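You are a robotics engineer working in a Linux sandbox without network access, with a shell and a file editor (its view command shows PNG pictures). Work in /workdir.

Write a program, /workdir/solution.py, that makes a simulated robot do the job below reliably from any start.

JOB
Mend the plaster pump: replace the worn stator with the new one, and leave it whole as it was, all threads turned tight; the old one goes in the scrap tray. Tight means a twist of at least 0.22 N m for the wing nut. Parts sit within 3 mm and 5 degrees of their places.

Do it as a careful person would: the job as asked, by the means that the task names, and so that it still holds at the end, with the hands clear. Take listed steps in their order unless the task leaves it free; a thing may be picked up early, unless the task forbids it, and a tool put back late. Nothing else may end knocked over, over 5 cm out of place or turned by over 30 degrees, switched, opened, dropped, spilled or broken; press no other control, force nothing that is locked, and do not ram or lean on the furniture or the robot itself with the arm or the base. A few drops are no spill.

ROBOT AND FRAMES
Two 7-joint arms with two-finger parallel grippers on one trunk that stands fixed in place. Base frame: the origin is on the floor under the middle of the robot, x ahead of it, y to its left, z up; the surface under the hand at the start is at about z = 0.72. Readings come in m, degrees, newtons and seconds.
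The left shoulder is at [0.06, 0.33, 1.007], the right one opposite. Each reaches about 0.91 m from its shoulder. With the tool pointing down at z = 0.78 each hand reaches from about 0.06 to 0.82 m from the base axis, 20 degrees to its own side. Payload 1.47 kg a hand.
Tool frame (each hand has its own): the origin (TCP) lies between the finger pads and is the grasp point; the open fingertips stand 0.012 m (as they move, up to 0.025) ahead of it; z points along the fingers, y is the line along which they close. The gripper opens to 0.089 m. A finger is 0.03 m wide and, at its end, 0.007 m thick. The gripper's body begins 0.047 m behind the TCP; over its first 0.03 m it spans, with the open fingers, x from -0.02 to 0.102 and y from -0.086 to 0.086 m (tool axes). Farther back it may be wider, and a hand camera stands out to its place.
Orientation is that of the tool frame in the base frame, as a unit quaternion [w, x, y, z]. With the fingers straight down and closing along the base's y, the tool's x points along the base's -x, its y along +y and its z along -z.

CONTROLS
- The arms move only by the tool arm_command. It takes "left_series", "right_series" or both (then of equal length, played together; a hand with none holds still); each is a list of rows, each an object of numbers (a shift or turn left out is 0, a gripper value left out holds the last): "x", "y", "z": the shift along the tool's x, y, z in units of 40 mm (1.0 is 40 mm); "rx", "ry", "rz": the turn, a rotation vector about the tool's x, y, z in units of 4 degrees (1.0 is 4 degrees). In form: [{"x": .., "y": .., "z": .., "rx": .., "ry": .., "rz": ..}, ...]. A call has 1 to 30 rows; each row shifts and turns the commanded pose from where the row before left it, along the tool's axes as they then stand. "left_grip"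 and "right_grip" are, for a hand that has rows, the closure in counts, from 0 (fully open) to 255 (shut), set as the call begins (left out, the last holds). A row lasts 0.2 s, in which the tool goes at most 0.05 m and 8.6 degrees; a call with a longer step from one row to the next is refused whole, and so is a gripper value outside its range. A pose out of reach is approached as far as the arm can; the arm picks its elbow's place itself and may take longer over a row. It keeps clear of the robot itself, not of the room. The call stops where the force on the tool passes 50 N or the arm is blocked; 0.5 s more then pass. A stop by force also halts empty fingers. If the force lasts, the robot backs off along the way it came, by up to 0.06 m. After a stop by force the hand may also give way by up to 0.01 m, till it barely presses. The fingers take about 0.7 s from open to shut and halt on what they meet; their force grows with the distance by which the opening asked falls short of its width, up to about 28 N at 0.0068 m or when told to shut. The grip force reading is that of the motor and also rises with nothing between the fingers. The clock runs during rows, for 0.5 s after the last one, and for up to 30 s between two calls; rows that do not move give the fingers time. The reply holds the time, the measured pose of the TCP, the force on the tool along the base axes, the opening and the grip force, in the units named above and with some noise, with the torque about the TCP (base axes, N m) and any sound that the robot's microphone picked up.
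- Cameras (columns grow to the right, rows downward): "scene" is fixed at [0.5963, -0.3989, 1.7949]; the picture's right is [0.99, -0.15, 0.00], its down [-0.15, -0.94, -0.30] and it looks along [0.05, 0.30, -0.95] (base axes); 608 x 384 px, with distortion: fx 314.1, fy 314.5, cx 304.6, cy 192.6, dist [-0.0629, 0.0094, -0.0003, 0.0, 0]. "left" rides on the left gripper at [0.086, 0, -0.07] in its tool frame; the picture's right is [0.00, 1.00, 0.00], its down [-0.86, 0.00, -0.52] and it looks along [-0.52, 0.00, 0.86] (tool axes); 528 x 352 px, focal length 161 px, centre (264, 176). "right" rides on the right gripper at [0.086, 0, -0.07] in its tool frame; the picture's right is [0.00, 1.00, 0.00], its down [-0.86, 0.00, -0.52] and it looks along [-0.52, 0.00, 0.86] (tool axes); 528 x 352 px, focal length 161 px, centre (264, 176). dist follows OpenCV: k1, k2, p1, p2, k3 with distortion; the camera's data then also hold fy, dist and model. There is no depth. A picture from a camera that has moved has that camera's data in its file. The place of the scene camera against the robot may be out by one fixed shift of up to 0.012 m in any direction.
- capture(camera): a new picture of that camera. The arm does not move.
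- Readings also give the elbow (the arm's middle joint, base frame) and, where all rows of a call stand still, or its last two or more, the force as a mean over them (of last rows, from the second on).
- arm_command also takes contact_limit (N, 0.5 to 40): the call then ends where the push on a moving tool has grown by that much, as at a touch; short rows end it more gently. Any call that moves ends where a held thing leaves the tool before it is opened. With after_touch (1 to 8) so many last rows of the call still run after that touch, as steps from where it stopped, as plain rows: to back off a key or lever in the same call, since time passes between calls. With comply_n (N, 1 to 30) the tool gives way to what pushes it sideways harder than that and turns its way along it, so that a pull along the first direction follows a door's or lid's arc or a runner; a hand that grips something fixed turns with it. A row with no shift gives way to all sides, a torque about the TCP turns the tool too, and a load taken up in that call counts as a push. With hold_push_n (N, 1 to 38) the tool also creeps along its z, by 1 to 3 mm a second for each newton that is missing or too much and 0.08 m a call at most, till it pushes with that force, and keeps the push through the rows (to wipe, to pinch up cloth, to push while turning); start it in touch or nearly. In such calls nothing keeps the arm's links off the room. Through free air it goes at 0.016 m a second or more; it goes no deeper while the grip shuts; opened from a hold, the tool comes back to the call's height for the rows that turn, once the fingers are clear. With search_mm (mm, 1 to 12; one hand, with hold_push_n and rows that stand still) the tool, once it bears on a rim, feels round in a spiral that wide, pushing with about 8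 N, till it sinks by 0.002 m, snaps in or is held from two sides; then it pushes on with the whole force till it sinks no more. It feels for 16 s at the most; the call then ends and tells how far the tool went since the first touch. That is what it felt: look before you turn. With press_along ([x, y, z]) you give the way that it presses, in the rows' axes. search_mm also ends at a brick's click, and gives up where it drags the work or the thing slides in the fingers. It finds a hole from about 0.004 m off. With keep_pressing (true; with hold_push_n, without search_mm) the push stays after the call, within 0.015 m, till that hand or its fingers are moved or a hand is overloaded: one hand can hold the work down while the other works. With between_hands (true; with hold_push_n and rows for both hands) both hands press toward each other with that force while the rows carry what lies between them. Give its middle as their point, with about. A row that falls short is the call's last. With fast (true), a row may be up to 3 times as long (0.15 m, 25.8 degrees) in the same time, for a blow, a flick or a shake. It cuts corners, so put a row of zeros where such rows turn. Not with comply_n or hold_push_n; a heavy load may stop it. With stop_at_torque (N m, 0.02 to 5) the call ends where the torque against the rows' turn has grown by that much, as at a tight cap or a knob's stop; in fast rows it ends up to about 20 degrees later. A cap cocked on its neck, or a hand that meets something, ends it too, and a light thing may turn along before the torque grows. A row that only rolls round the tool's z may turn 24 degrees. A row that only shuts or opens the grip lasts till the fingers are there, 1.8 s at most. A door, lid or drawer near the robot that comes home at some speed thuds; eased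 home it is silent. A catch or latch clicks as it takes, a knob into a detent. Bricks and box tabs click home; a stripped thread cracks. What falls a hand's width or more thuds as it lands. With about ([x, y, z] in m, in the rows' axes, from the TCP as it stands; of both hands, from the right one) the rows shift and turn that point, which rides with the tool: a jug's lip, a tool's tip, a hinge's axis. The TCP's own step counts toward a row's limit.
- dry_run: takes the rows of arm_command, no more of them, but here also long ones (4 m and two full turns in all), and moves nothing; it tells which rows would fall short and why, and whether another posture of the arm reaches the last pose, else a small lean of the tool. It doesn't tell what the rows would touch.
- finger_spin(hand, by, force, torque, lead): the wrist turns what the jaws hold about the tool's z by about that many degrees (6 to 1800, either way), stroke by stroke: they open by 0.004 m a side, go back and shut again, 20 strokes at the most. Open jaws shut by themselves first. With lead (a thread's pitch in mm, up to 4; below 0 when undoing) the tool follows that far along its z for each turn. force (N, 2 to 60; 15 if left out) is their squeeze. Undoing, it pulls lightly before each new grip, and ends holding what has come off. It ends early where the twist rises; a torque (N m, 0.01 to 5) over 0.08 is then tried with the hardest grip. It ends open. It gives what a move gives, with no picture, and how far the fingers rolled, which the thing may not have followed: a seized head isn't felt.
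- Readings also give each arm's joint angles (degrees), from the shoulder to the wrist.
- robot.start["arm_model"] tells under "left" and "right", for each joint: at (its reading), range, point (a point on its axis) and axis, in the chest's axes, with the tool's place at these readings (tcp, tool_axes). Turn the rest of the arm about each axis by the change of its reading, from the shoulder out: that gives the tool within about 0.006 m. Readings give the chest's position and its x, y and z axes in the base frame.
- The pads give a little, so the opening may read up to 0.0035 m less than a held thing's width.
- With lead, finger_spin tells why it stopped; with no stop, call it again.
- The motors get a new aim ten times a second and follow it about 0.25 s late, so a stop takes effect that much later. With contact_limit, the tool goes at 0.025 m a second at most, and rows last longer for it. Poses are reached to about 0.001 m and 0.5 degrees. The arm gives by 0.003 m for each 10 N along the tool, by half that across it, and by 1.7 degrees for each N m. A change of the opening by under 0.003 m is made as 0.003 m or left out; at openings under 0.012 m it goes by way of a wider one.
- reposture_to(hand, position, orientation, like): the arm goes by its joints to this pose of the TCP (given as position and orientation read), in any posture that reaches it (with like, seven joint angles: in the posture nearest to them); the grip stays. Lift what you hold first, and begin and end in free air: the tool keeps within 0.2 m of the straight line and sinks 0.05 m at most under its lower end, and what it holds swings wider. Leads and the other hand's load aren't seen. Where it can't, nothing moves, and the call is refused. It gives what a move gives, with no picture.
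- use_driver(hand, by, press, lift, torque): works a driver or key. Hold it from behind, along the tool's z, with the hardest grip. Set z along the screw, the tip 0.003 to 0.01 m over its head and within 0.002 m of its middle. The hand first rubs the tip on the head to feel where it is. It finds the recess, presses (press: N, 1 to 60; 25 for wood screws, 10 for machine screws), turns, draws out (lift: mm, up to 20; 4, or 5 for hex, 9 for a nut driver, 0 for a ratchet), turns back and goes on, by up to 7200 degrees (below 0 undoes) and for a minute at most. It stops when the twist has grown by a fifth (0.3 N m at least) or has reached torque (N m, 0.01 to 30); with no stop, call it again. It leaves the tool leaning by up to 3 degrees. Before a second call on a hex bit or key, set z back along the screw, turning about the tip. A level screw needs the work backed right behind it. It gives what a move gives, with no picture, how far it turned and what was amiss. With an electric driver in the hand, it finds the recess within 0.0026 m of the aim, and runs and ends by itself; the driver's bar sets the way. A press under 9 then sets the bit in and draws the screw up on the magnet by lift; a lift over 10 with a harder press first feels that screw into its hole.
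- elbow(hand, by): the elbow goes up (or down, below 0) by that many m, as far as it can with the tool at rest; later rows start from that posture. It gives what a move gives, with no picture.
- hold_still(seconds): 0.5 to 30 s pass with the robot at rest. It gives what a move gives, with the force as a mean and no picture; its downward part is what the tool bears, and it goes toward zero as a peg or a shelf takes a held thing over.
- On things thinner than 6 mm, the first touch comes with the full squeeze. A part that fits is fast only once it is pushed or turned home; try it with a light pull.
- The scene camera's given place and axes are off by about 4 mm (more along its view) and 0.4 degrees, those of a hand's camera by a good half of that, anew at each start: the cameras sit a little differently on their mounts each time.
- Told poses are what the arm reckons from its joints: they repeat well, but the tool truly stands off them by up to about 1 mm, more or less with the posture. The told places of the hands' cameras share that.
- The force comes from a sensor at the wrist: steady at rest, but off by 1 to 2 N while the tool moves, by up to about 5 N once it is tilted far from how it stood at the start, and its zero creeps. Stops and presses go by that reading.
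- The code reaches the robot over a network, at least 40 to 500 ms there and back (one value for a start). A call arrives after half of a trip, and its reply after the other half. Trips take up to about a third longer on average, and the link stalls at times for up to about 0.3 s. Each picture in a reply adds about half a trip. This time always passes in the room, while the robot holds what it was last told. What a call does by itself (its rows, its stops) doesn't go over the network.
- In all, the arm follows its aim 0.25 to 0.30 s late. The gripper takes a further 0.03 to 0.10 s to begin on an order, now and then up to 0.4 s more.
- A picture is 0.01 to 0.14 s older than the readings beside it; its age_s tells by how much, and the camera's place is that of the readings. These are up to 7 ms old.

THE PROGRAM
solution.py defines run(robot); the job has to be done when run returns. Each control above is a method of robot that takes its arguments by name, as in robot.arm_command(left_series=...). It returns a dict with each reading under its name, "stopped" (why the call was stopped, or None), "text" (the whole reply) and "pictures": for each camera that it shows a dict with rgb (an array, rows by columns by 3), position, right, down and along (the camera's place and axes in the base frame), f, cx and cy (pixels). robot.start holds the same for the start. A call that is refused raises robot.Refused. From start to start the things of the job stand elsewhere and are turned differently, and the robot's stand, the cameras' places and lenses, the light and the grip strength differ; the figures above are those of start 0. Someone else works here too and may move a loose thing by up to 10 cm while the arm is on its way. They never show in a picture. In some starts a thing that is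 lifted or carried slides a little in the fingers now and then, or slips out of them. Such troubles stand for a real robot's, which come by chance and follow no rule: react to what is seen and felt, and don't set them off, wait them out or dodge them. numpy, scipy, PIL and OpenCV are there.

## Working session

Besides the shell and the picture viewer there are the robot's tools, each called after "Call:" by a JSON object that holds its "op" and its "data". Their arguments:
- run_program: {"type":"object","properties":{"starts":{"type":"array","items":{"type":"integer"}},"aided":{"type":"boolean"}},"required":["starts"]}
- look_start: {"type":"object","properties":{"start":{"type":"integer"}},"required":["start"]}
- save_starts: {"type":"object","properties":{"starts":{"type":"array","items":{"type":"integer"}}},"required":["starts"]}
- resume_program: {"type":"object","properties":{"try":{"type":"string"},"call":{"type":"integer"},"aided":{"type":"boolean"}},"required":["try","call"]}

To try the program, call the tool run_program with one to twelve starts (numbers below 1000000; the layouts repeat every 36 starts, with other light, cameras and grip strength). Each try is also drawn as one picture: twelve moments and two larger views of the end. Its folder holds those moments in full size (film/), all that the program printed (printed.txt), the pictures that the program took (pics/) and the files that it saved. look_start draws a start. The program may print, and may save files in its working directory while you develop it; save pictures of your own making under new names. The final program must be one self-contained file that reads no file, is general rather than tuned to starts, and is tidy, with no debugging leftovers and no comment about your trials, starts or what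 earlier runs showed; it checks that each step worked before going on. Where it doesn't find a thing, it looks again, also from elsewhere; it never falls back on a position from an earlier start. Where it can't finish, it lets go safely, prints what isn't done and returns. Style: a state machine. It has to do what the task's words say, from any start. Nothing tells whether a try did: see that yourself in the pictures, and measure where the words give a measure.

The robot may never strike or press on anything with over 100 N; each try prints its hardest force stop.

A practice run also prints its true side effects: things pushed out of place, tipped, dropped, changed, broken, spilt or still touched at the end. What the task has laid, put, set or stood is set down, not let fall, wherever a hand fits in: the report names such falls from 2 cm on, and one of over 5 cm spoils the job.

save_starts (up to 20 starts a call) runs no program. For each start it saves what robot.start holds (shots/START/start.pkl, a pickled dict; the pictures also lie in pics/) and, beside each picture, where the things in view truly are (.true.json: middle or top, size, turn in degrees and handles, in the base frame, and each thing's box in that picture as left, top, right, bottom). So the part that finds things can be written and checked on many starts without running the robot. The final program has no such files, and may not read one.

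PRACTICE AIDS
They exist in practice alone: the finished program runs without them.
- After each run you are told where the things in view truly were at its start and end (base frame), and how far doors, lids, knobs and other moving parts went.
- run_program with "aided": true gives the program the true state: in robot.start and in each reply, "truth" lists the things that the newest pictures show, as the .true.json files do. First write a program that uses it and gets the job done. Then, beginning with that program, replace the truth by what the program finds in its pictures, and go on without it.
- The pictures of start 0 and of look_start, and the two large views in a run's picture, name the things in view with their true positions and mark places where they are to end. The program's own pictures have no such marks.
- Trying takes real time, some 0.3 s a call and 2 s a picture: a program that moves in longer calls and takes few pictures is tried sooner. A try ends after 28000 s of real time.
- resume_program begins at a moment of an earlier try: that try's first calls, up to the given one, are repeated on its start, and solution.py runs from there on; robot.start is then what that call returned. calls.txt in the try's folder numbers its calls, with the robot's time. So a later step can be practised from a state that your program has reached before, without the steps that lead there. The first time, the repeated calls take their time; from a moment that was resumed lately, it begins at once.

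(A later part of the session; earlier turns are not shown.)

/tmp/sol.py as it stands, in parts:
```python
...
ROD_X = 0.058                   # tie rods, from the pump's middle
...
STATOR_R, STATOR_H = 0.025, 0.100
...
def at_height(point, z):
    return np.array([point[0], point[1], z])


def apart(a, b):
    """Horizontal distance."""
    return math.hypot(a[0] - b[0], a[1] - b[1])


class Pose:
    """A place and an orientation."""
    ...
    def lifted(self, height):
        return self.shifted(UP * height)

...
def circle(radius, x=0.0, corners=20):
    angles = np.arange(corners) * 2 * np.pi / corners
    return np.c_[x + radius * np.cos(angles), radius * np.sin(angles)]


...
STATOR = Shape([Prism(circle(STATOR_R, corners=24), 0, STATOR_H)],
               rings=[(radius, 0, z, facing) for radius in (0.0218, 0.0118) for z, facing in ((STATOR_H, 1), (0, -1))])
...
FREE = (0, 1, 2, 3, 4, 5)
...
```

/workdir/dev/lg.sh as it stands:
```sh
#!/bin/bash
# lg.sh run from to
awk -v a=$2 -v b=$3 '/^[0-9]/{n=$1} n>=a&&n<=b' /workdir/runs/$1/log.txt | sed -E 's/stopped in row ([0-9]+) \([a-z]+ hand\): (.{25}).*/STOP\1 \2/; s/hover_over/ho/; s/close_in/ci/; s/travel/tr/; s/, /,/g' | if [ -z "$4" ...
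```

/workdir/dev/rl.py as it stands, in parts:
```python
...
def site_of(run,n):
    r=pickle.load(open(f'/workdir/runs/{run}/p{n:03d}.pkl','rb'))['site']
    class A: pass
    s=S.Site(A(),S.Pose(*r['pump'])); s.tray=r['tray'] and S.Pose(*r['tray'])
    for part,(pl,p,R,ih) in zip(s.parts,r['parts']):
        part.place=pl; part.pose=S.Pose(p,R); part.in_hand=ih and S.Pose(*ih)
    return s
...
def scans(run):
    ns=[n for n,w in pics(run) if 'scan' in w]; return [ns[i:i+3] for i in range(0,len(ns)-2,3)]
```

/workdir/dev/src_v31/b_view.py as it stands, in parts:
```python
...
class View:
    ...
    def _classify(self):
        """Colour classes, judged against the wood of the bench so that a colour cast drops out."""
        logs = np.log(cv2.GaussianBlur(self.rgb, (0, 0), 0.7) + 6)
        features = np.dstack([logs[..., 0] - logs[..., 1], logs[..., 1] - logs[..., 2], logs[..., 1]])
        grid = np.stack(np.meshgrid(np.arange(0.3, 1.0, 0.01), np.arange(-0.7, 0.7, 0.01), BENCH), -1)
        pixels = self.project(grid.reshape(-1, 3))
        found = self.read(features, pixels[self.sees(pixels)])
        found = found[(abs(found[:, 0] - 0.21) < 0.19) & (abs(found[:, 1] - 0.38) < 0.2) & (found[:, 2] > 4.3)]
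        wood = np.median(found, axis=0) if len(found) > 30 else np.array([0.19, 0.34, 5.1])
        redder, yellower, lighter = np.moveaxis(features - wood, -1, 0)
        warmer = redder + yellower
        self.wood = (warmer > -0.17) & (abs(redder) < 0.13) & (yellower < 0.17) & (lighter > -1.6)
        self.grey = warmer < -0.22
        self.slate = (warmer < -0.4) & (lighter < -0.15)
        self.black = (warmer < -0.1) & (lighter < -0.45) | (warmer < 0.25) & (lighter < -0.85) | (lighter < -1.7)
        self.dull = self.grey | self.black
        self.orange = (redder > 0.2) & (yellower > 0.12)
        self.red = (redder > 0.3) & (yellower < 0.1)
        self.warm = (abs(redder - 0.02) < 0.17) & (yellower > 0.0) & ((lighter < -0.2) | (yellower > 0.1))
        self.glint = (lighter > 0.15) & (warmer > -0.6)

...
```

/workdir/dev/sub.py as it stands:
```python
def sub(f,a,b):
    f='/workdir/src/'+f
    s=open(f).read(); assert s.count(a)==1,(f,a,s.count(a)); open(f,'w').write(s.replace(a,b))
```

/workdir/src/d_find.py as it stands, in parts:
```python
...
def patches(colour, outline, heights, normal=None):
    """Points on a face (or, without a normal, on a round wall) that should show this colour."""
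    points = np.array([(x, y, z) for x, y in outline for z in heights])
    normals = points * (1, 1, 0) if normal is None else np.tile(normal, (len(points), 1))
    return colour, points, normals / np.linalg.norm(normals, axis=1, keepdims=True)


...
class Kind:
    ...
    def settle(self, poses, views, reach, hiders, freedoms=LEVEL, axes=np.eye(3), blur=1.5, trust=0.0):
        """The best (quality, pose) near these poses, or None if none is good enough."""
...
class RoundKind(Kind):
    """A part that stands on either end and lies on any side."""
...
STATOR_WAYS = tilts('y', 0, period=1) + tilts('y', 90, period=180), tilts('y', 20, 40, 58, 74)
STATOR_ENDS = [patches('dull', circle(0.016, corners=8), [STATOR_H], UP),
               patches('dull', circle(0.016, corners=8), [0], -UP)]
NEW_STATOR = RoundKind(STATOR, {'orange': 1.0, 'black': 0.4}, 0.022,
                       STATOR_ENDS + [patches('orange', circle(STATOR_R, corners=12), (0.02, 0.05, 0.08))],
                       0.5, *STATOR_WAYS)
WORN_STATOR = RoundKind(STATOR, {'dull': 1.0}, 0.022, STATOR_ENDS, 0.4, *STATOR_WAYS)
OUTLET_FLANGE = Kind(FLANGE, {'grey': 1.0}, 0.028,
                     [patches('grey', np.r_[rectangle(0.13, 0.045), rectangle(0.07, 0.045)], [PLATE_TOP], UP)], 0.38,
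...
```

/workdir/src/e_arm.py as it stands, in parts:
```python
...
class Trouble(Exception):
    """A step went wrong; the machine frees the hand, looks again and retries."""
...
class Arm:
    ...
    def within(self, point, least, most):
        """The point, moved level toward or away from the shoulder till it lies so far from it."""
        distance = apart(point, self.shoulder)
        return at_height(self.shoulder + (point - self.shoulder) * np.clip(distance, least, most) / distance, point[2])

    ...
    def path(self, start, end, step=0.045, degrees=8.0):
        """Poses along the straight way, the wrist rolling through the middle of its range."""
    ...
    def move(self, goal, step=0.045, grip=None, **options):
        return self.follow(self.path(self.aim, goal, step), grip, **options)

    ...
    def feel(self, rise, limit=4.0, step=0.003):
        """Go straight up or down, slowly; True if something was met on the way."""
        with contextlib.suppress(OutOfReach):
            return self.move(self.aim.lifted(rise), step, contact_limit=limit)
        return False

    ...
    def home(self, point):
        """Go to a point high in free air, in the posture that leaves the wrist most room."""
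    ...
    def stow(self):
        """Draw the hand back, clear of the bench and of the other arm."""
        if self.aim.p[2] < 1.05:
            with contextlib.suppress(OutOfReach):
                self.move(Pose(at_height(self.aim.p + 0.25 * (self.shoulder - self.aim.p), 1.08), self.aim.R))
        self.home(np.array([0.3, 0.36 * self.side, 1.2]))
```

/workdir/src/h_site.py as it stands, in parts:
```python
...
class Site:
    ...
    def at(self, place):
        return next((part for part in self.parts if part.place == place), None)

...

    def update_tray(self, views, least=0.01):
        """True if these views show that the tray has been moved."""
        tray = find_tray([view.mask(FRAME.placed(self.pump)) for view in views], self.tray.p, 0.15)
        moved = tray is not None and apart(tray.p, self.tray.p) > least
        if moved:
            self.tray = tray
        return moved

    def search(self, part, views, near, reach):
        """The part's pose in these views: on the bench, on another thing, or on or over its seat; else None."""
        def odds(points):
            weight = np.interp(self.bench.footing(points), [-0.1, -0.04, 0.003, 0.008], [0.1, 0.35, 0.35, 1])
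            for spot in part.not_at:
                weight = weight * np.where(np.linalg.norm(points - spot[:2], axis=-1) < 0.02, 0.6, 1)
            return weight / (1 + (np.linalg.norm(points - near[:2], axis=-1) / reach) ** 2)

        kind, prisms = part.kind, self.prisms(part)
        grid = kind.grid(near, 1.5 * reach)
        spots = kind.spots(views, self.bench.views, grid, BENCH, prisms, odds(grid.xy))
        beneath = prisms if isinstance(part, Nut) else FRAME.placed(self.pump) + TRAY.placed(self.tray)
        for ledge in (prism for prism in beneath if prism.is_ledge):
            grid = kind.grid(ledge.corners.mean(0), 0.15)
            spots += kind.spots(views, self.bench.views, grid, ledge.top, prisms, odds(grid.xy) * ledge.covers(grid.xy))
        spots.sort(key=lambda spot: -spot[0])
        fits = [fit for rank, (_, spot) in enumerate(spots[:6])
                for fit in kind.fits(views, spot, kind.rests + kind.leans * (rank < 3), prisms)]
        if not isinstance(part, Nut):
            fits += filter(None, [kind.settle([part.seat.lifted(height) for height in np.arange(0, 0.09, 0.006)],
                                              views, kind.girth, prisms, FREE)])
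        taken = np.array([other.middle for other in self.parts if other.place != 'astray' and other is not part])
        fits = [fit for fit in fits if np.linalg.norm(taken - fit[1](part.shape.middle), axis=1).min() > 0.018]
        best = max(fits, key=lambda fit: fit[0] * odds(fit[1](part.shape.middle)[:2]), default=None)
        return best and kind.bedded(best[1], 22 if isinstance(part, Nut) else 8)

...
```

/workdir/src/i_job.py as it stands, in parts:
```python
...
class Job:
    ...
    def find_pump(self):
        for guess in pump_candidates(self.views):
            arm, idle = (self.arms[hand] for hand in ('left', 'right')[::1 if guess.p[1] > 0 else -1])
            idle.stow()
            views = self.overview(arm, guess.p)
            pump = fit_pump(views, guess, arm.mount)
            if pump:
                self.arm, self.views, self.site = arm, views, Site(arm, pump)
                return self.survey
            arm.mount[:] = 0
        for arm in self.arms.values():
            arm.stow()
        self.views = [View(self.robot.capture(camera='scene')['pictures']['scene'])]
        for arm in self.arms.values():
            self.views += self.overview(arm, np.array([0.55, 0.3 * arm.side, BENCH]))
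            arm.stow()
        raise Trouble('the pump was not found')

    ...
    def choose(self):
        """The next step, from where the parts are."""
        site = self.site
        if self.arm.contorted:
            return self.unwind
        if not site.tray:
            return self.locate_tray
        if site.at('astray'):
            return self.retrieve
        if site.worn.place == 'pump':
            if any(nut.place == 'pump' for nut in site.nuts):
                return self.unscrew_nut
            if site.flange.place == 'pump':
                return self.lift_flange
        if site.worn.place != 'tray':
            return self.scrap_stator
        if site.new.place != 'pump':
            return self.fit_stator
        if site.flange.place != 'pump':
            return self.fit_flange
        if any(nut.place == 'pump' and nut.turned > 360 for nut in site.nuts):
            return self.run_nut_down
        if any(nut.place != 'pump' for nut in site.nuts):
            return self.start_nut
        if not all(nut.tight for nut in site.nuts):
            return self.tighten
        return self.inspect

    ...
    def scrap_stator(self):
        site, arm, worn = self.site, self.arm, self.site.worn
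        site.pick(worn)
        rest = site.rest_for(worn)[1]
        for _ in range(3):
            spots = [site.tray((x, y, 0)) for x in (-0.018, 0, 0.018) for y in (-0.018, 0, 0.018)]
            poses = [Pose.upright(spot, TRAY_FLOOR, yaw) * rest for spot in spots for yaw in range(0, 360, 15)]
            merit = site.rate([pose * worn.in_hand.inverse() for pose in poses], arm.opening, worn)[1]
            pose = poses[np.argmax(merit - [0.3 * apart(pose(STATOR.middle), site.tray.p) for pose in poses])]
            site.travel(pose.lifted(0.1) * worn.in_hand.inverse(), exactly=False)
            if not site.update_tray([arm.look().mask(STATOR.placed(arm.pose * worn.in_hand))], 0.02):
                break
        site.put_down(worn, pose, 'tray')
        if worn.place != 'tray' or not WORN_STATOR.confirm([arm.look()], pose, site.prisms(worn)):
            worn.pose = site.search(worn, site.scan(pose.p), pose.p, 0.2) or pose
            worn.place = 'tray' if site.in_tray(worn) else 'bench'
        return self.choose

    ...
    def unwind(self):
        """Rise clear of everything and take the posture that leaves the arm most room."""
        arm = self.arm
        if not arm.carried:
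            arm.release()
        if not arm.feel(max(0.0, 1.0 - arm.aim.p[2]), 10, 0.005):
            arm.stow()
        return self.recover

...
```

View /tmp/a.png

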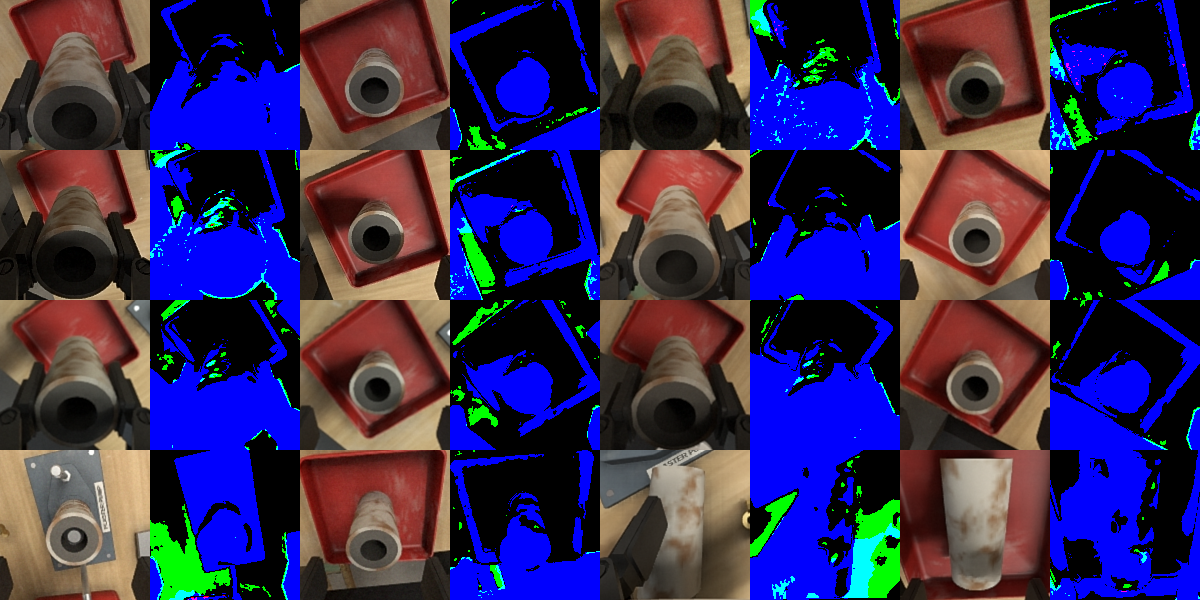

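```bash
cd /workdir/dev; ./lg.sh 021_start26 176 262 j | grep -v PIC | cut -c1-260 | grep -vE 'scan|#' | head -60
```

```text
176 t469 retrieve/pick/ci/tr r18 [0.6952,0.1235,0.8012] h-89.5 l30 F [0.0,0.1,0.6] T0.00 o0.0889 J [-11,51,29,82,11,47,-89]  
178 t470 retrieve/pick/ci/align r1 [0.6945,0.1245,0.8012] h-89.2 l30 F [2.8,-0.4,-0.5] T-0.25 o0.0889 J [-11,50,29,82,11,47,-89]  
179 t471 retrieve/pick/ci/align r1 [0.6941,0.1245,0.8009] h-89.5 l30 F [5.0,-0.7,-1.4] T-0.45 o0.0889 J [-11,50,29,82,11,47,-89]  
180 t472 retrieve/pick/ci r12 [0.6954,0.1249,0.8014] h-89.1 l30 F [5.0,-0.2,-1.0] T-0.45 o0.0737 J [-11,50,29,83,11,46,-89] STOP3 the force on the tool cha
!!! retrieve: the fingers met something on the way to the new stator
181 t473 recover/back_off r2 [0.6918,0.1438,0.835] h-88.7 l30 F [-0.3,0.0,0.4] T0.02 o0.0737 J [-14,46,30,85,12,49,-89]  
189 t508 retrieve/pick/ci/tr r30 [0.6768,0.1236,0.9692] h-89.2 l33 F [-0.4,0.6,0.2] T0.00 o0.0889 J [-18,25,35,98,18,41,-93]  
190 t510 retrieve/pick/ci/tr r5 [0.6777,0.1175,0.8092] h-89.9 l33 F [0.6,-5.5,7.8] T-0.04 o0.0889 J [-14,41,32,104,16,22,-100]  
192 t511 retrieve/pick/ci/align r1 [0.6777,0.1179,0.8084] h-90.0 l32 F [-0.1,-6.5,7.4] T0.03 o0.0889 J [-13,41,32,103,15,22,-99]  
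193 t512 retrieve/pick/ci/align r1 [0.6781,0.1175,0.8095] h-89.7 l33 F [0.0,-13.9,11.7] T0.08 o0.0889 J [-14,41,32,104,16,22,-99]  
!!! retrieve: the arm does not get there
194 t513 unwind/feel r30 [0.6759,0.1166,0.8096] h-90.1 l32 F [-0.8,-0.2,0.7] T0.05 o0.0889 J [-14,41,33,103,16,23,-99] STOP4 the force on the tool cha
195 t514 recover/back_off r2 [0.6669,0.1372,0.843] h-89.8 l33 F [-0.9,-0.1,0.1] T0.06 o0.0889 J [-19,35,35,106,17,26,-100]  
203 t545 retrieve/pick/ci/tr r30 [0.6906,0.1326,0.9707] h-72.1 l49 F [-0.6,0.0,0.4] T0.06 o0.0889 J [-36,36,54,98,26,38,-84]  
204 t548 retrieve/pick/ci/tr r9 [0.7018,0.1358,0.8404] h-89.6 l52 F [0.1,-0.4,0.9] T0.00 o0.0889 J [-30,59,48,82,16,50,-101] STOP9 the force on the tool pas
!!! retrieve: the arm was stopped (STOP9 the force on the tool pas
205 t549 recover/back_off r2 [0.7002,0.1671,0.865] h-89.8 l53 F [-0.5,-0.2,0.1] T0.06 o0.0889 J [-34,57,49,83,17,54,-102]  ['stops so far: 1,the hardest at 50 N']
213 t582 retrieve/pick/ci/tr r30 [0.6941,0.0949,0.8465] h-89.4 l1 F [-0.6,0.3,-0.3] T0.01 o0.0889 J [3,52,30,65,-24,68,-58]  ['stops so far: 1,the hardest at 50 N']
214 t584 retrieve/pick/ci/tr r1 [0.6952,0.0947,0.8078] h-89.4 l1 F [-0.3,0.1,0.4] T-0.01 o0.0889 J [3,55,29,66,-25,64,-58]  ['stops so far: 1,the hardest at 50 N']
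216 t586 retrieve/pick/ci/align r1 [0.6944,0.0951,0.8066] h-89.4 l1 F [-0.2,0.3,0.2] T0.00 o0.0889 J [3,55,29,67,-25,64,-57]  ['stops so far: 1,the hardest at 50 N']
217 t586 retrieve/pick/ci/align r1 [0.6946,0.0955,0.804] h-89.4 l0 F [-0.4,0.1,0.0] T0.00 o0.0889 J [4,55,28,66,-26,64,-57]  ['stops so far: 1,the hardest at 50 N']
218 t590 retrieve/pick/ci r13 [0.6945,0.0955,0.7443] h-89.4 l0 F [-0.3,0.1,0.6] T0.00 o0.0737 J [4,60,26,67,-27,59,-56]  ['stops so far: 1,the hardest at 50 N']
219 t592 retrieve/pick/take/jaws r2 [0.6942,0.0956,0.744] h-89.4 l0 F [-0.2,-0.1,0.6] T0.00 o0.0479 J [4,60,26,67,-27,59,-56]  ['stops so far: 1,the hardest at 50 N']
220 t594 retrieve/pick/feel r7 [0.6941,0.0957,0.7749] h-89.4 l0 F [-0.5,0.2,-4.0] T-0.01 o0.0479 J [4,58,27,67,-26,62,-57]  ['stops so far: 1,the hardest at 50 N']
221 t597 retrieve/park/put_down/tr r11 [0.6319,0.094,0.7896] h-72.8 l0 F [-0.2,0.4,-3.9] T0.00 o0.0479 J [1,44,27,88,-24,53,-36]  ['stops so far: 1,the hardest at 50 N']
223 t598 retrieve/park/put_down/align r1 [0.6322,0.0948,0.7753] h-72.8 l0 F [-0.4,0.1,-3.9] T0.00 o0.0479 J [1,45,27,89,-24,52,-36]  ['stops so far: 1,the hardest at 50 N']
224 t600 retrieve/park/put_down/align r1 [0.6317,0.0936,0.7736] h-72.8 l0 F [-0.3,0.3,-4.0] T0.00 o0.0479 J [1,46,27,89,-24,51,-36]  ['stops so far: 1,the hardest at 50 N']
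225 t604 retrieve/park/put_down/feel r28 [0.6316,0.0938,0.7442] h-72.8 l0 F [-0.4,0.0,-3.0] T-0.01 o0.0479 J [2,49,26,89,-25,48,-36] STOP16 the force on the tool cha
226 t605 retrieve/park/put_down/let_go/release/jaws r2 [0.6316,0.0938,0.7442] h-72.8 l0 F [-0.5,0.5,0.1] T0.00 o0.0714 J [2,49,26,89,-25,48,-36]  ['stops so far: 1,the hardest at 50 N']
227 t606 retrieve/park/put_down/let_go/back_off r3 [0.6313,0.0933,0.8043] h-72.8 l0 F [-0.3,0.3,0.1] T-0.01 o0.0714 J [1,43,28,89,-22,54,-37]  ['stops so far: 1,the hardest at 50 N']
235 t638 retrieve/pick/ci/tr r30 [0.6241,0.122,0.886] h-72.7 l30 F [-0.4,0.1,0.3] T0.02 o0.0885 J [-16,24,33,110,22,35,-77]  ['stops so far: 1,the hardest at 50 N']
236 t640 retrieve/pick/ci/tr r2 [0.6241,0.1216,0.8025] h-72.9 l30 F [-0.5,0.0,0.6] T0.03 o0.0889 J [-14,34,32,112,22,24,-81]  ['stops so far: 1,the hardest at 50 N']
238 t641 retrieve/pick/ci/align r1 [0.6252,0.1219,0.8023] h-72.7 l30 F [-0.4,0.3,0.3] T0.02 o0.0885 J [-14,35,32,112,22,24,-81]  ['stops so far: 1,the hardest at 50 N']
239 t642 retrieve/pick/ci/align r1 [0.6232,0.1217,0.8008] h-72.7 l30 F [-0.1,0.1,0.3] T0.01 o0.0889 J [-14,34,32,112,22,24,-81]  ['stops so far: 1,the hardest at 50 N']
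240 t644 retrieve/pick/ci r12 [0.6316,0.0934,0.7486] h-73.3 l30 F [-0.5,0.4,0.5] T0.02 o0.0749 J [-9,44,30,108,20,19,-80]  ['stops so far: 1,the hardest at 50 N']
241 t646 retrieve/pick/take/jaws r2 [0.6321,0.0931,0.749] h-72.9 l30 F [-0.6,0.0,0.3] T-0.02 o0.0483 J [-9,44,29,107,20,19,-80]  ['stops so far: 1,the hardest at 50 N']
242 t648 retrieve/pick/feel r7 [0.6316,0.0934,0.7788] h-73.0 l30 F [-0.5,0.2,-3.8] T0.03 o0.0483 J [-9,40,30,108,20,22,-78]  ['stops so far: 1,the hardest at 50 N']
243 t654 retrieve/park/put_down/tr r30 [0.6238,0.0408,0.9005] h-1.0 l18 F [-0.5,0.4,-4.0] T0.01 o0.0483 J [22,65,7,26,2,106,25]  ['left hand out of reach,approached as far as the arm can: row 22 (row 22: the arm is stretched; shor
!!! retrieve: the arm does not get there
244 t655 unwind/feel r20 [0.6218,0.0424,0.9104] h-1.0 l18 F [-0.4,0.2,-3.7] T0.02 o0.0483 J [23,66,7,23,2,108,26]  ['left hand out of reach,approached as far as the arm can: row 3 (row 3: the arm is stretched; short by 0.006 m and
245 t657 unwind/stow r6 [0.4808,0.1127,1.0802] h-1.0 l18 F [-0.2,0.1,-3.7] T0.00 o0.0483 J [17,15,8,78,6,104,24]  ['stops so far: 1,the hardest at 50 N']
246 t659 unwind/stow/home r0 [0.3,0.3599,1.1997] h7.0 l0 F [-0.3,0.2,-3.7] T-0.01 o0.0483 J [-7,-38,0,110,0,108,0]  ['stops so far: 1,the hardest at 50 N']
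247 t660 recover/feel r1 [0.3005,0.3597,1.1997] h7.0 l0 F [-0.3,0.1,-4.0] T-0.01 o0.0483 J [-6,-38,0,110,0,108,0]  ['stops so far: 1,the hardest at 50 N']
248 t664 recover/park/put_down/tr r30 [0.5265,0.1207,1.2006] h45.7 l42 F [-0.5,-0.2,-3.6] T0.03 o0.0483 J [1,45,20,21,32,132,81]  ['left hand out of reach,approached as far as the arm can: row 14 (row 14: the arm is stretched; sho
!!! recover: the arm does not get there
249 t666 unwind/feel r1 [0.5264,0.121,1.2003] h45.6 l42 F [-0.4,-0.1,-3.8] T0.03 o0.0483 J [1,45,20,21,32,132,81]  ['stops so far: 1,the hardest at 50 N']
!!! unwind: it found no way there; nothing moved
251 t667 recover/feel r1 [0.5264,0.121,1.2003] h45.6 l42 F [-0.3,-0.1,-3.8] T0.02 o0.0483 J [1,45,20,21,32,132,81]  ['stops so far: 1,the hardest at 50 N']
252 t669 recover/park/put_down/tr r20 [0.5321,0.1114,1.1991] h47.3 l44 F [0.0,-0.8,-4.4] T-0.01 o0.0483 J [0,47,24,21,30,130,84]  ['left hand out of reach,approached as far as the arm can: row 3 (row 3: the arm is stretched; short
!!! recover: the arm does not get there
253 t670 unwind/feel r1 [0.532,0.1114,1.1989] h47.3 l44 F [-0.5,0.1,-4.0] T0.05 o0.0483 J [0,46,25,22,30,129,84]  ['stops so far: 1,the hardest at 50 N']
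!!! unwind: it found no way there; nothing moved
255 t671 recover/feel r1 [0.532,0.1114,1.1989] h47.3 l44 F [-0.6,0.1,-4.0] T0.05 o0.0483 J [0,46,25,22,30,129,84]  ['stops so far: 1,the hardest at 50 N']
256 t673 recover/park/put_down/tr r30 [0.5317,0.113,1.1986] h47.2 l44 F [-0.4,0.0,-3.9] T0.04 o0.0483 J [0,46,26,21,30,130,84]  ['left hand out of reach,approached as far as the arm can: row 3 (row 3: the arm is stretched; short b
!!! recover: the arm does not get there
257 t674 unwind/feel r1 [0.5318,0.1124,1.1978] h47.1 l44 F [-0.5,-0.2,-3.8] T0.03 o0.0483 J [0,46,26,21,29,130,84]  ['stops so far: 1,the hardest at 50 N']
!!! unwind: it found no way there; nothing moved
259 t674 recover/feel r1 [0.5318,0.1124,1.1977] h47.0 l44 F [-0.4,-0.1,-4.0] T0.03 o0.0483 J [0,46,26,21,29,130,84]  ['stops so far: 1,the hardest at 50 N']
260 t676 recover/park/put_down/tr r30 [0.5313,0.1143,1.1968] h46.6 l44 F [-0.7,0.0,-3.6] T0.06 o0.0483 J [-1,46,26,22,29,130,84]  ['left hand out of reach,approached as far as the arm can: row 3 (row 3: the arm is stretched; short
!!! recover: the arm does not get there
```

```bash
cd /workdir/dev; python3 - <<'E'
from sub import sub
sub('e_arm.py','''        """Draw the hand back, clear of the bench and of the other arm."""
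        if self.aim.p[2] < 1.05:
            with contextlib.suppress(OutOfReach):
                self.move(Pose(at_height(self.aim.p + 0.25 * (self.shoulder - self.aim.p), 1.08), self.aim.R))
        self.home(''','''        """Draw the hand up and back, clear of the bench and of the other arm."""
        nearer = Pose(at_height(self.within(self.aim.p, 0.0, 0.45), max(self.aim.p[2], 1.08)), self.aim.R)
        with contextlib.suppress(OutOfReach):
            if self.feel(max(0.0, 1.0 - self.aim.p[2]), 10, 0.005) or self.move(nearer, 0.01, contact_limit=10):
                raise Trouble('the hand met something on its way back')
        self.home(''')
sub('i_job.py','''        if self.arm.contorted:
            return self.unwind
''','''        if self.arm.contorted:
            with contextlib.suppress(Trouble, self.robot.Refused):
                self.arm.stow()
''')
sub('i_job.py','''        if not arm.feel(max(0.0, 1.0 - arm.aim.p[2]), 10, 0.005):
            arm.stow()
''','''        arm.stow()
''')
sub('b_view.py','''        self.warm =''','''        self.drab = ~(self.orange | self.red)
        self.warm =''')
sub('d_find.py','''NEW_STATOR = RoundKind(STATOR, {'orange': 1.0, 'black': 0.4}, 0.022,
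                       STATOR_ENDS + [patches('orange', circle(STATOR_R, corners=12), (0.02, 0.05, 0.08))],
                       0.5, *STATOR_WAYS)
WORN_STATOR = RoundKind(STATOR, {'dull': 1.0}, 0.022, STATOR_ENDS, 0.4, *STATOR_WAYS)
''','''STATOR_WALL = circle(STATOR_R, corners=12), (0.02, 0.05, 0.08)
NEW_STATOR = RoundKind(STATOR, {'orange': 1.0, 'black': 0.4}, 0.022, STATOR_ENDS + [patches('orange', *STATOR_WALL)],
                       0.5, *STATOR_WAYS)
WORN_STATOR = RoundKind(STATOR, {'dull': 1.0}, 0.022, STATOR_ENDS + [patches('drab', *STATOR_WALL)], 0.4, *STATOR_WAYS)
''')
sub('h_site.py','''            fits += filter(None, [kind.settle([part.seat.lifted(height) for height in np.arange(0, 0.09, 0.006)],
                                              views, kind.girth, prisms, FREE)])
''','''            for x in (0, -ROD_X, ROD_X):        # threaded on the rotor or on the rods
                poses = [part.seat * Pose((x, 0, z)) for z in np.arange(0, 0.09, 0.006)]
                fits += filter(None, [kind.settle(poses, views, kind.girth, prisms, FREE)])
''')
sub('h_site.py','''axis=1).min() > 0.018]''','''axis=1).min() > 1.6 * kind.girth]''')
E
grep -n "taken" ../src/h_site.py; for r in 021_start26 021_start28 021_start30 021_start32; do echo $r; grep '!!!' ../runs/$r/log.txt | cut -c1-90 | uniq -c | head -12; done; python3 - <<'E'
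import sys; sys.path.insert(0,'/workdir/dev')
from rl import *
for r in ['021_start25','021_start26','021_start27','021_start28','021_start29','021_start30','021_start31','021_start32']:
    out=[]
    for ns in scans(r)[:14]:
        s=site_of(r,ns[0]); p=s.at('astray')
        if p: out.append(f'{ns[0]}{p.name[0]+p.name[-1]}')
    print(r,*out)
E
```

```text
168:        taken = np.array([other.middle for other in self.parts if other.place != 'astray' and other is not part])
169:        fits = [fit for fit in fits if np.linalg.norm(taken - fit[1](part.shape.middle), axis=1).min() > 1.6 * kind.girth]
021_start26
      1 !!! scrap_stator: the part slipped out of the fingers
      1 !!! inject worn stator 10 17
      1 !!! scrap_stator: the part slipped out of the fingers
      1 !!! inject new stator 9 14
      1 !!! fit_stator: the part slipped out of the fingers
      1 !!! retrieve: the fingers met something on the way to the new stator
      1 !!! retrieve: the arm does not get there
      1 !!! retrieve: the arm was stopped (stopped in row 9 (left hand): the force on the tool pas
      1 !!! retrieve: the arm does not get there
      1 !!! recover: the arm does not get there
      1 !!! unwind: it found no way there; nothing moved
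      1 !!! recover: the arm does not get there
021_start28
      1 !!! inject wing nut 14 30
      1 !!! unscrew_nut: the part slipped out of the fingers
     15 !!! unscrew_nut: the arm does not get there
      1 !!! not done: worn stator in the tray, new stator fitted, nuts tight
021_start30
      1 !!! inject wing nut 19 26
      1 !!! unscrew_nut: the part slipped out of the fingers
      1 !!! inject worn stator 7 19
      1 !!! scrap_stator: the part slipped out of the fingers
      1 !!! inject shift worn stator 0.09
      1 !!! scrap_stator: the worn stator is not where it was
      1 !!! fit_flange: the part slipped in the fingers
      1 !!! start_nut: the wing nut is not where it was
      1 !!! start_nut: the part slipped in the fingers
      1 !!! recover: the part slipped out of the fingers
      1 !!! start_nut: the part slipped in the fingers
      1 !!! recover: the part slipped out of the fingers
021_start32
      1 !!! inject wing nut 4 13
      1 !!! unscrew_nut: the part slipped out of the fingers
      1 !!! retrieve: the part slipped in the fingers
      1 !!! inject worn stator 7 18
      1 !!! scrap_stator: the part slipped out of the fingers
      1 !!! fit_stator: the new stator is not where it was
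      1 !!! retrieve: the hand cannot get at the new stator
      1 !!! retrieve: the new stator is not to be found
      1 !!! not done: new stator fitted, flange on, nuts tight
021_start25 99fe 133nr 175fe 197fe 231wt 249wt 260wt 274wt 281wt 291wt 301wt 308wt 395wt 470wt
021_start26 111wr 128wr 164nr 171nr 184nr 198nr 208nr 230nr
021_start27 98fe 114wr 164fe 206wt 213wt 223wt 233wt 253wt 267wt 282wt 295wt 302wt 312wt 319wt
021_start28 49wt 69wt
021_start29 120nr
021_start30 86wt 116wr 123wr 133wr 140wr 216wt 664wt 1040wt 1666wt 1677wt 1695wt 1707wt 1737wt 1799wt
021_start31 111wr 129nr 136nr 197wt
021_start32 85wt 107wt 127wt 157wr 164wr 191nr 198nr 205nr 212nr 219nr 226nr 233nr 241nr 248nr
```

```bash
cd /workdir/dev; python3 - <<'E'
from sub import sub
sub('h_site.py','''> 1.6 * kind.girth]''','''> 0.005 + 1.4 * kind.girth]''')
E
export OMP_NUM_THREADS=1; (python3 t_search.py 021_start32:157 021_start32:164 021_start26:111 021_start26:128 021_start26:164 021_start30:116 021_start30:123 021_start30:133 021_start31:111 021_start31:129 021_start25:99 021_start25:133 021_start25:175 021_start25:197 > /tmp/s1.txt 2>&1 &  python3 t_search.py 021_start27:206 021_start27:253 021_start27:267 021_start27:302 021_start27:312 021_start25:249 021_start25:274 021_start32:85 021_start32:107 021_start28:49 021_start30:86 > /tmp/s2.txt 2>&1; wait); cat /tmp/s1.txt /tmp/s2.txt | cut -c1-220
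```

```text
021_start32 157 worn stator [0.5  0.43] [([0.557, 0.416, 0.796], 0)] -> [0.555 0.417 0.797] m0.96 s0.67 p1.00 tilt0 err2  18s 
021_start32 164 worn stator [0.61 0.22] [([0.557, 0.416, 0.796], 0)] -> [0.555 0.417 0.797] m0.90 s0.57 p1.00 tilt0 err2  16s 
021_start26 111 worn stator [0.62 0.22] [([0.615, 0.215, 0.796], 0)] -> [0.616 0.217 0.796] m0.96 s0.65 p1.00 tilt0 err3  15s 
021_start26 128 worn stator [0.42 0.25] [([0.489, 0.267, 0.77], 0)] -> [0.491 0.269 0.77 ] m0.93 s0.62 p1.00 tilt0 err3 tray moved 17 17s 
021_start26 164 new stator [0.62 0.19] [([0.694, 0.065, 0.745], 90)] -> [0.695 0.067 0.745] m0.93 s0.74 p0.86 tilt90 err2  17s 
021_start30 116 worn stator [ 0.58 -0.08] [([0.559, -0.195, 0.744], 90)] -> [ 0.559 -0.194  0.745] m0.82 s0.52 p1.00 tilt90 err1  17s 
021_start30 123 worn stator [ 0.51 -0.21] [([0.559, -0.195, 0.744], 90)] -> [ 0.559 -0.194  0.745] m0.87 s0.59 p1.00 tilt90 err1  16s 
021_start30 133 worn stator [ 0.65 -0.22] [([0.559, -0.195, 0.744], 90)] -> [ 0.56  -0.194  0.745] m0.79 s0.48 p1.00 tilt90 err2  16s 
021_start31 111 worn stator [0.4  0.23] [([0.404, 0.21, 0.749], 90)] -> [0.404 0.209 0.75 ] m0.93 s0.76 p1.00 tilt90 err1  16s 
021_start31 129 new stator [0.66 0.14] [([0.655, 0.006, 0.744], 90)] -> [0.654 0.005 0.745] m0.92 s0.78 p0.97 tilt90 err2  16s 
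021_start25 99 flange [ 0.48 -0.21] [([0.472, -0.216, 0.747], 0)] -> [ 0.472 -0.217  0.747] m0.93 s0.67 p1.00 tilt0 err1  31s 
021_start25 133 new stator [ 0.65 -0.14] [([0.782, -0.058, 0.745], 90)] -> [ 0.783 -0.059  0.745] m0.91 s0.77 p1.00 tilt90 err1  16s 
021_start25 175 flange [ 0.46 -0.26] [([0.472, -0.216, 0.747], 0)] -> [ 0.472 -0.217  0.747] m0.90 s0.62 p1.00 tilt0 err1 tray moved 13 32s 
021_start25 197 flange [ 0.5  -0.16] [([0.498, -0.158, 0.747], 0)] -> [ 0.498 -0.158  0.747] m0.91 s0.65 p1.00 tilt0 err0  33s 
021_start27 206 wing nut [0.52 0.24] [([0.608, 0.119, 0.728], 90), ([0.666, 0.239, 0.731], 0)] -> [0.611 0.118 0.728] m0.84 s0.27 p1.63 tilt90 err3  36s 
021_start27 253 wing nut [0.57 0.24] [([0.567, 0.242, 0.728], 90), ([0.666, 0.239, 0.731], 0)] -> [0.568 0.242 0.728] m0.88 s0.33 p1.69 tilt90 err1  32s 
021_start27 267 wing nut [0.57 0.24] [([0.568, 0.237, 0.728], 90), ([0.666, 0.239, 0.731], 0)] -> [0.57  0.237 0.728] m0.86 s0.33 p1.78 tilt90 err2  32s 
021_start27 302 wing nut [0.45 0.39] [([0.577, 0.244, 0.728], 120), ([0.666, 0.239, 0.731], 0)] -> [0.577 0.245 0.728] m0.85 s0.42 p1.76 tilt120 err1  29s 
021_start27 312 wing nut [0.57 0.25] [([0.577, 0.244, 0.728], 120), ([0.666, 0.239, 0.731], 0)] -> [0.577 0.244 0.728] m0.81 s0.32 p1.68 tilt120 err0  31s 
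021_start25 249 wing nut [ 0.61 -0.19] [([0.609, -0.201, 0.731], 0), ([0.71, -0.3, 0.731], 0)] -> [ 0.609 -0.202  0.732] m0.82 s0.20 p1.30 tilt0 err1 tray moved 15 30s 
021_start25 274 wing nut [ 0.61 -0.2 ] [([0.609, -0.201, 0.731], 0), ([0.71, -0.3, 0.731], 0)] -> [ 0.609 -0.202  0.732] m0.83 s0.21 p1.35 tilt0 err1  32s 
021_start32 85 wing nut [0.66 0.52] [([0.539, 0.292, 0.731], 0), ([0.675, 0.492, 0.728], 120)] -> [0.673 0.493 0.728] m0.84 s0.25 p1.15 tilt120 err2  35s 
021_start32 107 wing nut [0.46 0.29] [([0.539, 0.292, 0.731], 0), ([0.462, 0.288, 0.728], 90)] -> [0.46  0.289 0.728] m0.83 s0.31 p1.51 tilt90 err2  33s 
021_start28 49 wing nut [ 0.59 -0.17] [([0.548, -0.187, 0.728], 120), ([0.699, -0.182, 0.867], 0)] -> [ 0.546 -0.187  0.728] m0.86 s0.35 p1.85 tilt120 err2  31s 
021_start30 86 wing nut [ 0.69 -0.3 ] [([0.57, -0.23, 0.731], 0), ([0.711, -0.295, 0.731], 0)] -> [ 0.712 -0.294  0.732] m0.75 s0.22 p1.66 tilt0 err1  29s 
```

```bash
cd /workdir/dev; python3 - <<'E'
from sub import sub
sub('h_site.py','''    def update_tray(self, views, least=0.01):''','''    def update_tray(self, views):''')
sub('h_site.py','''apart(tray.p, self.tray.p) > least''','''apart(tray.p, self.tray.p) > 0.02''')
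sub('i_job.py','''worn.in_hand))], 0.02):''','''worn.in_hand))]):''')
E
cd ..; python3 dev/build.py dev "{'wing nut':0.4,'new stator':0.4,'worn stator':0.3,'flange':0.4,'shift':0.1}"
```

```text
1861 lines
```

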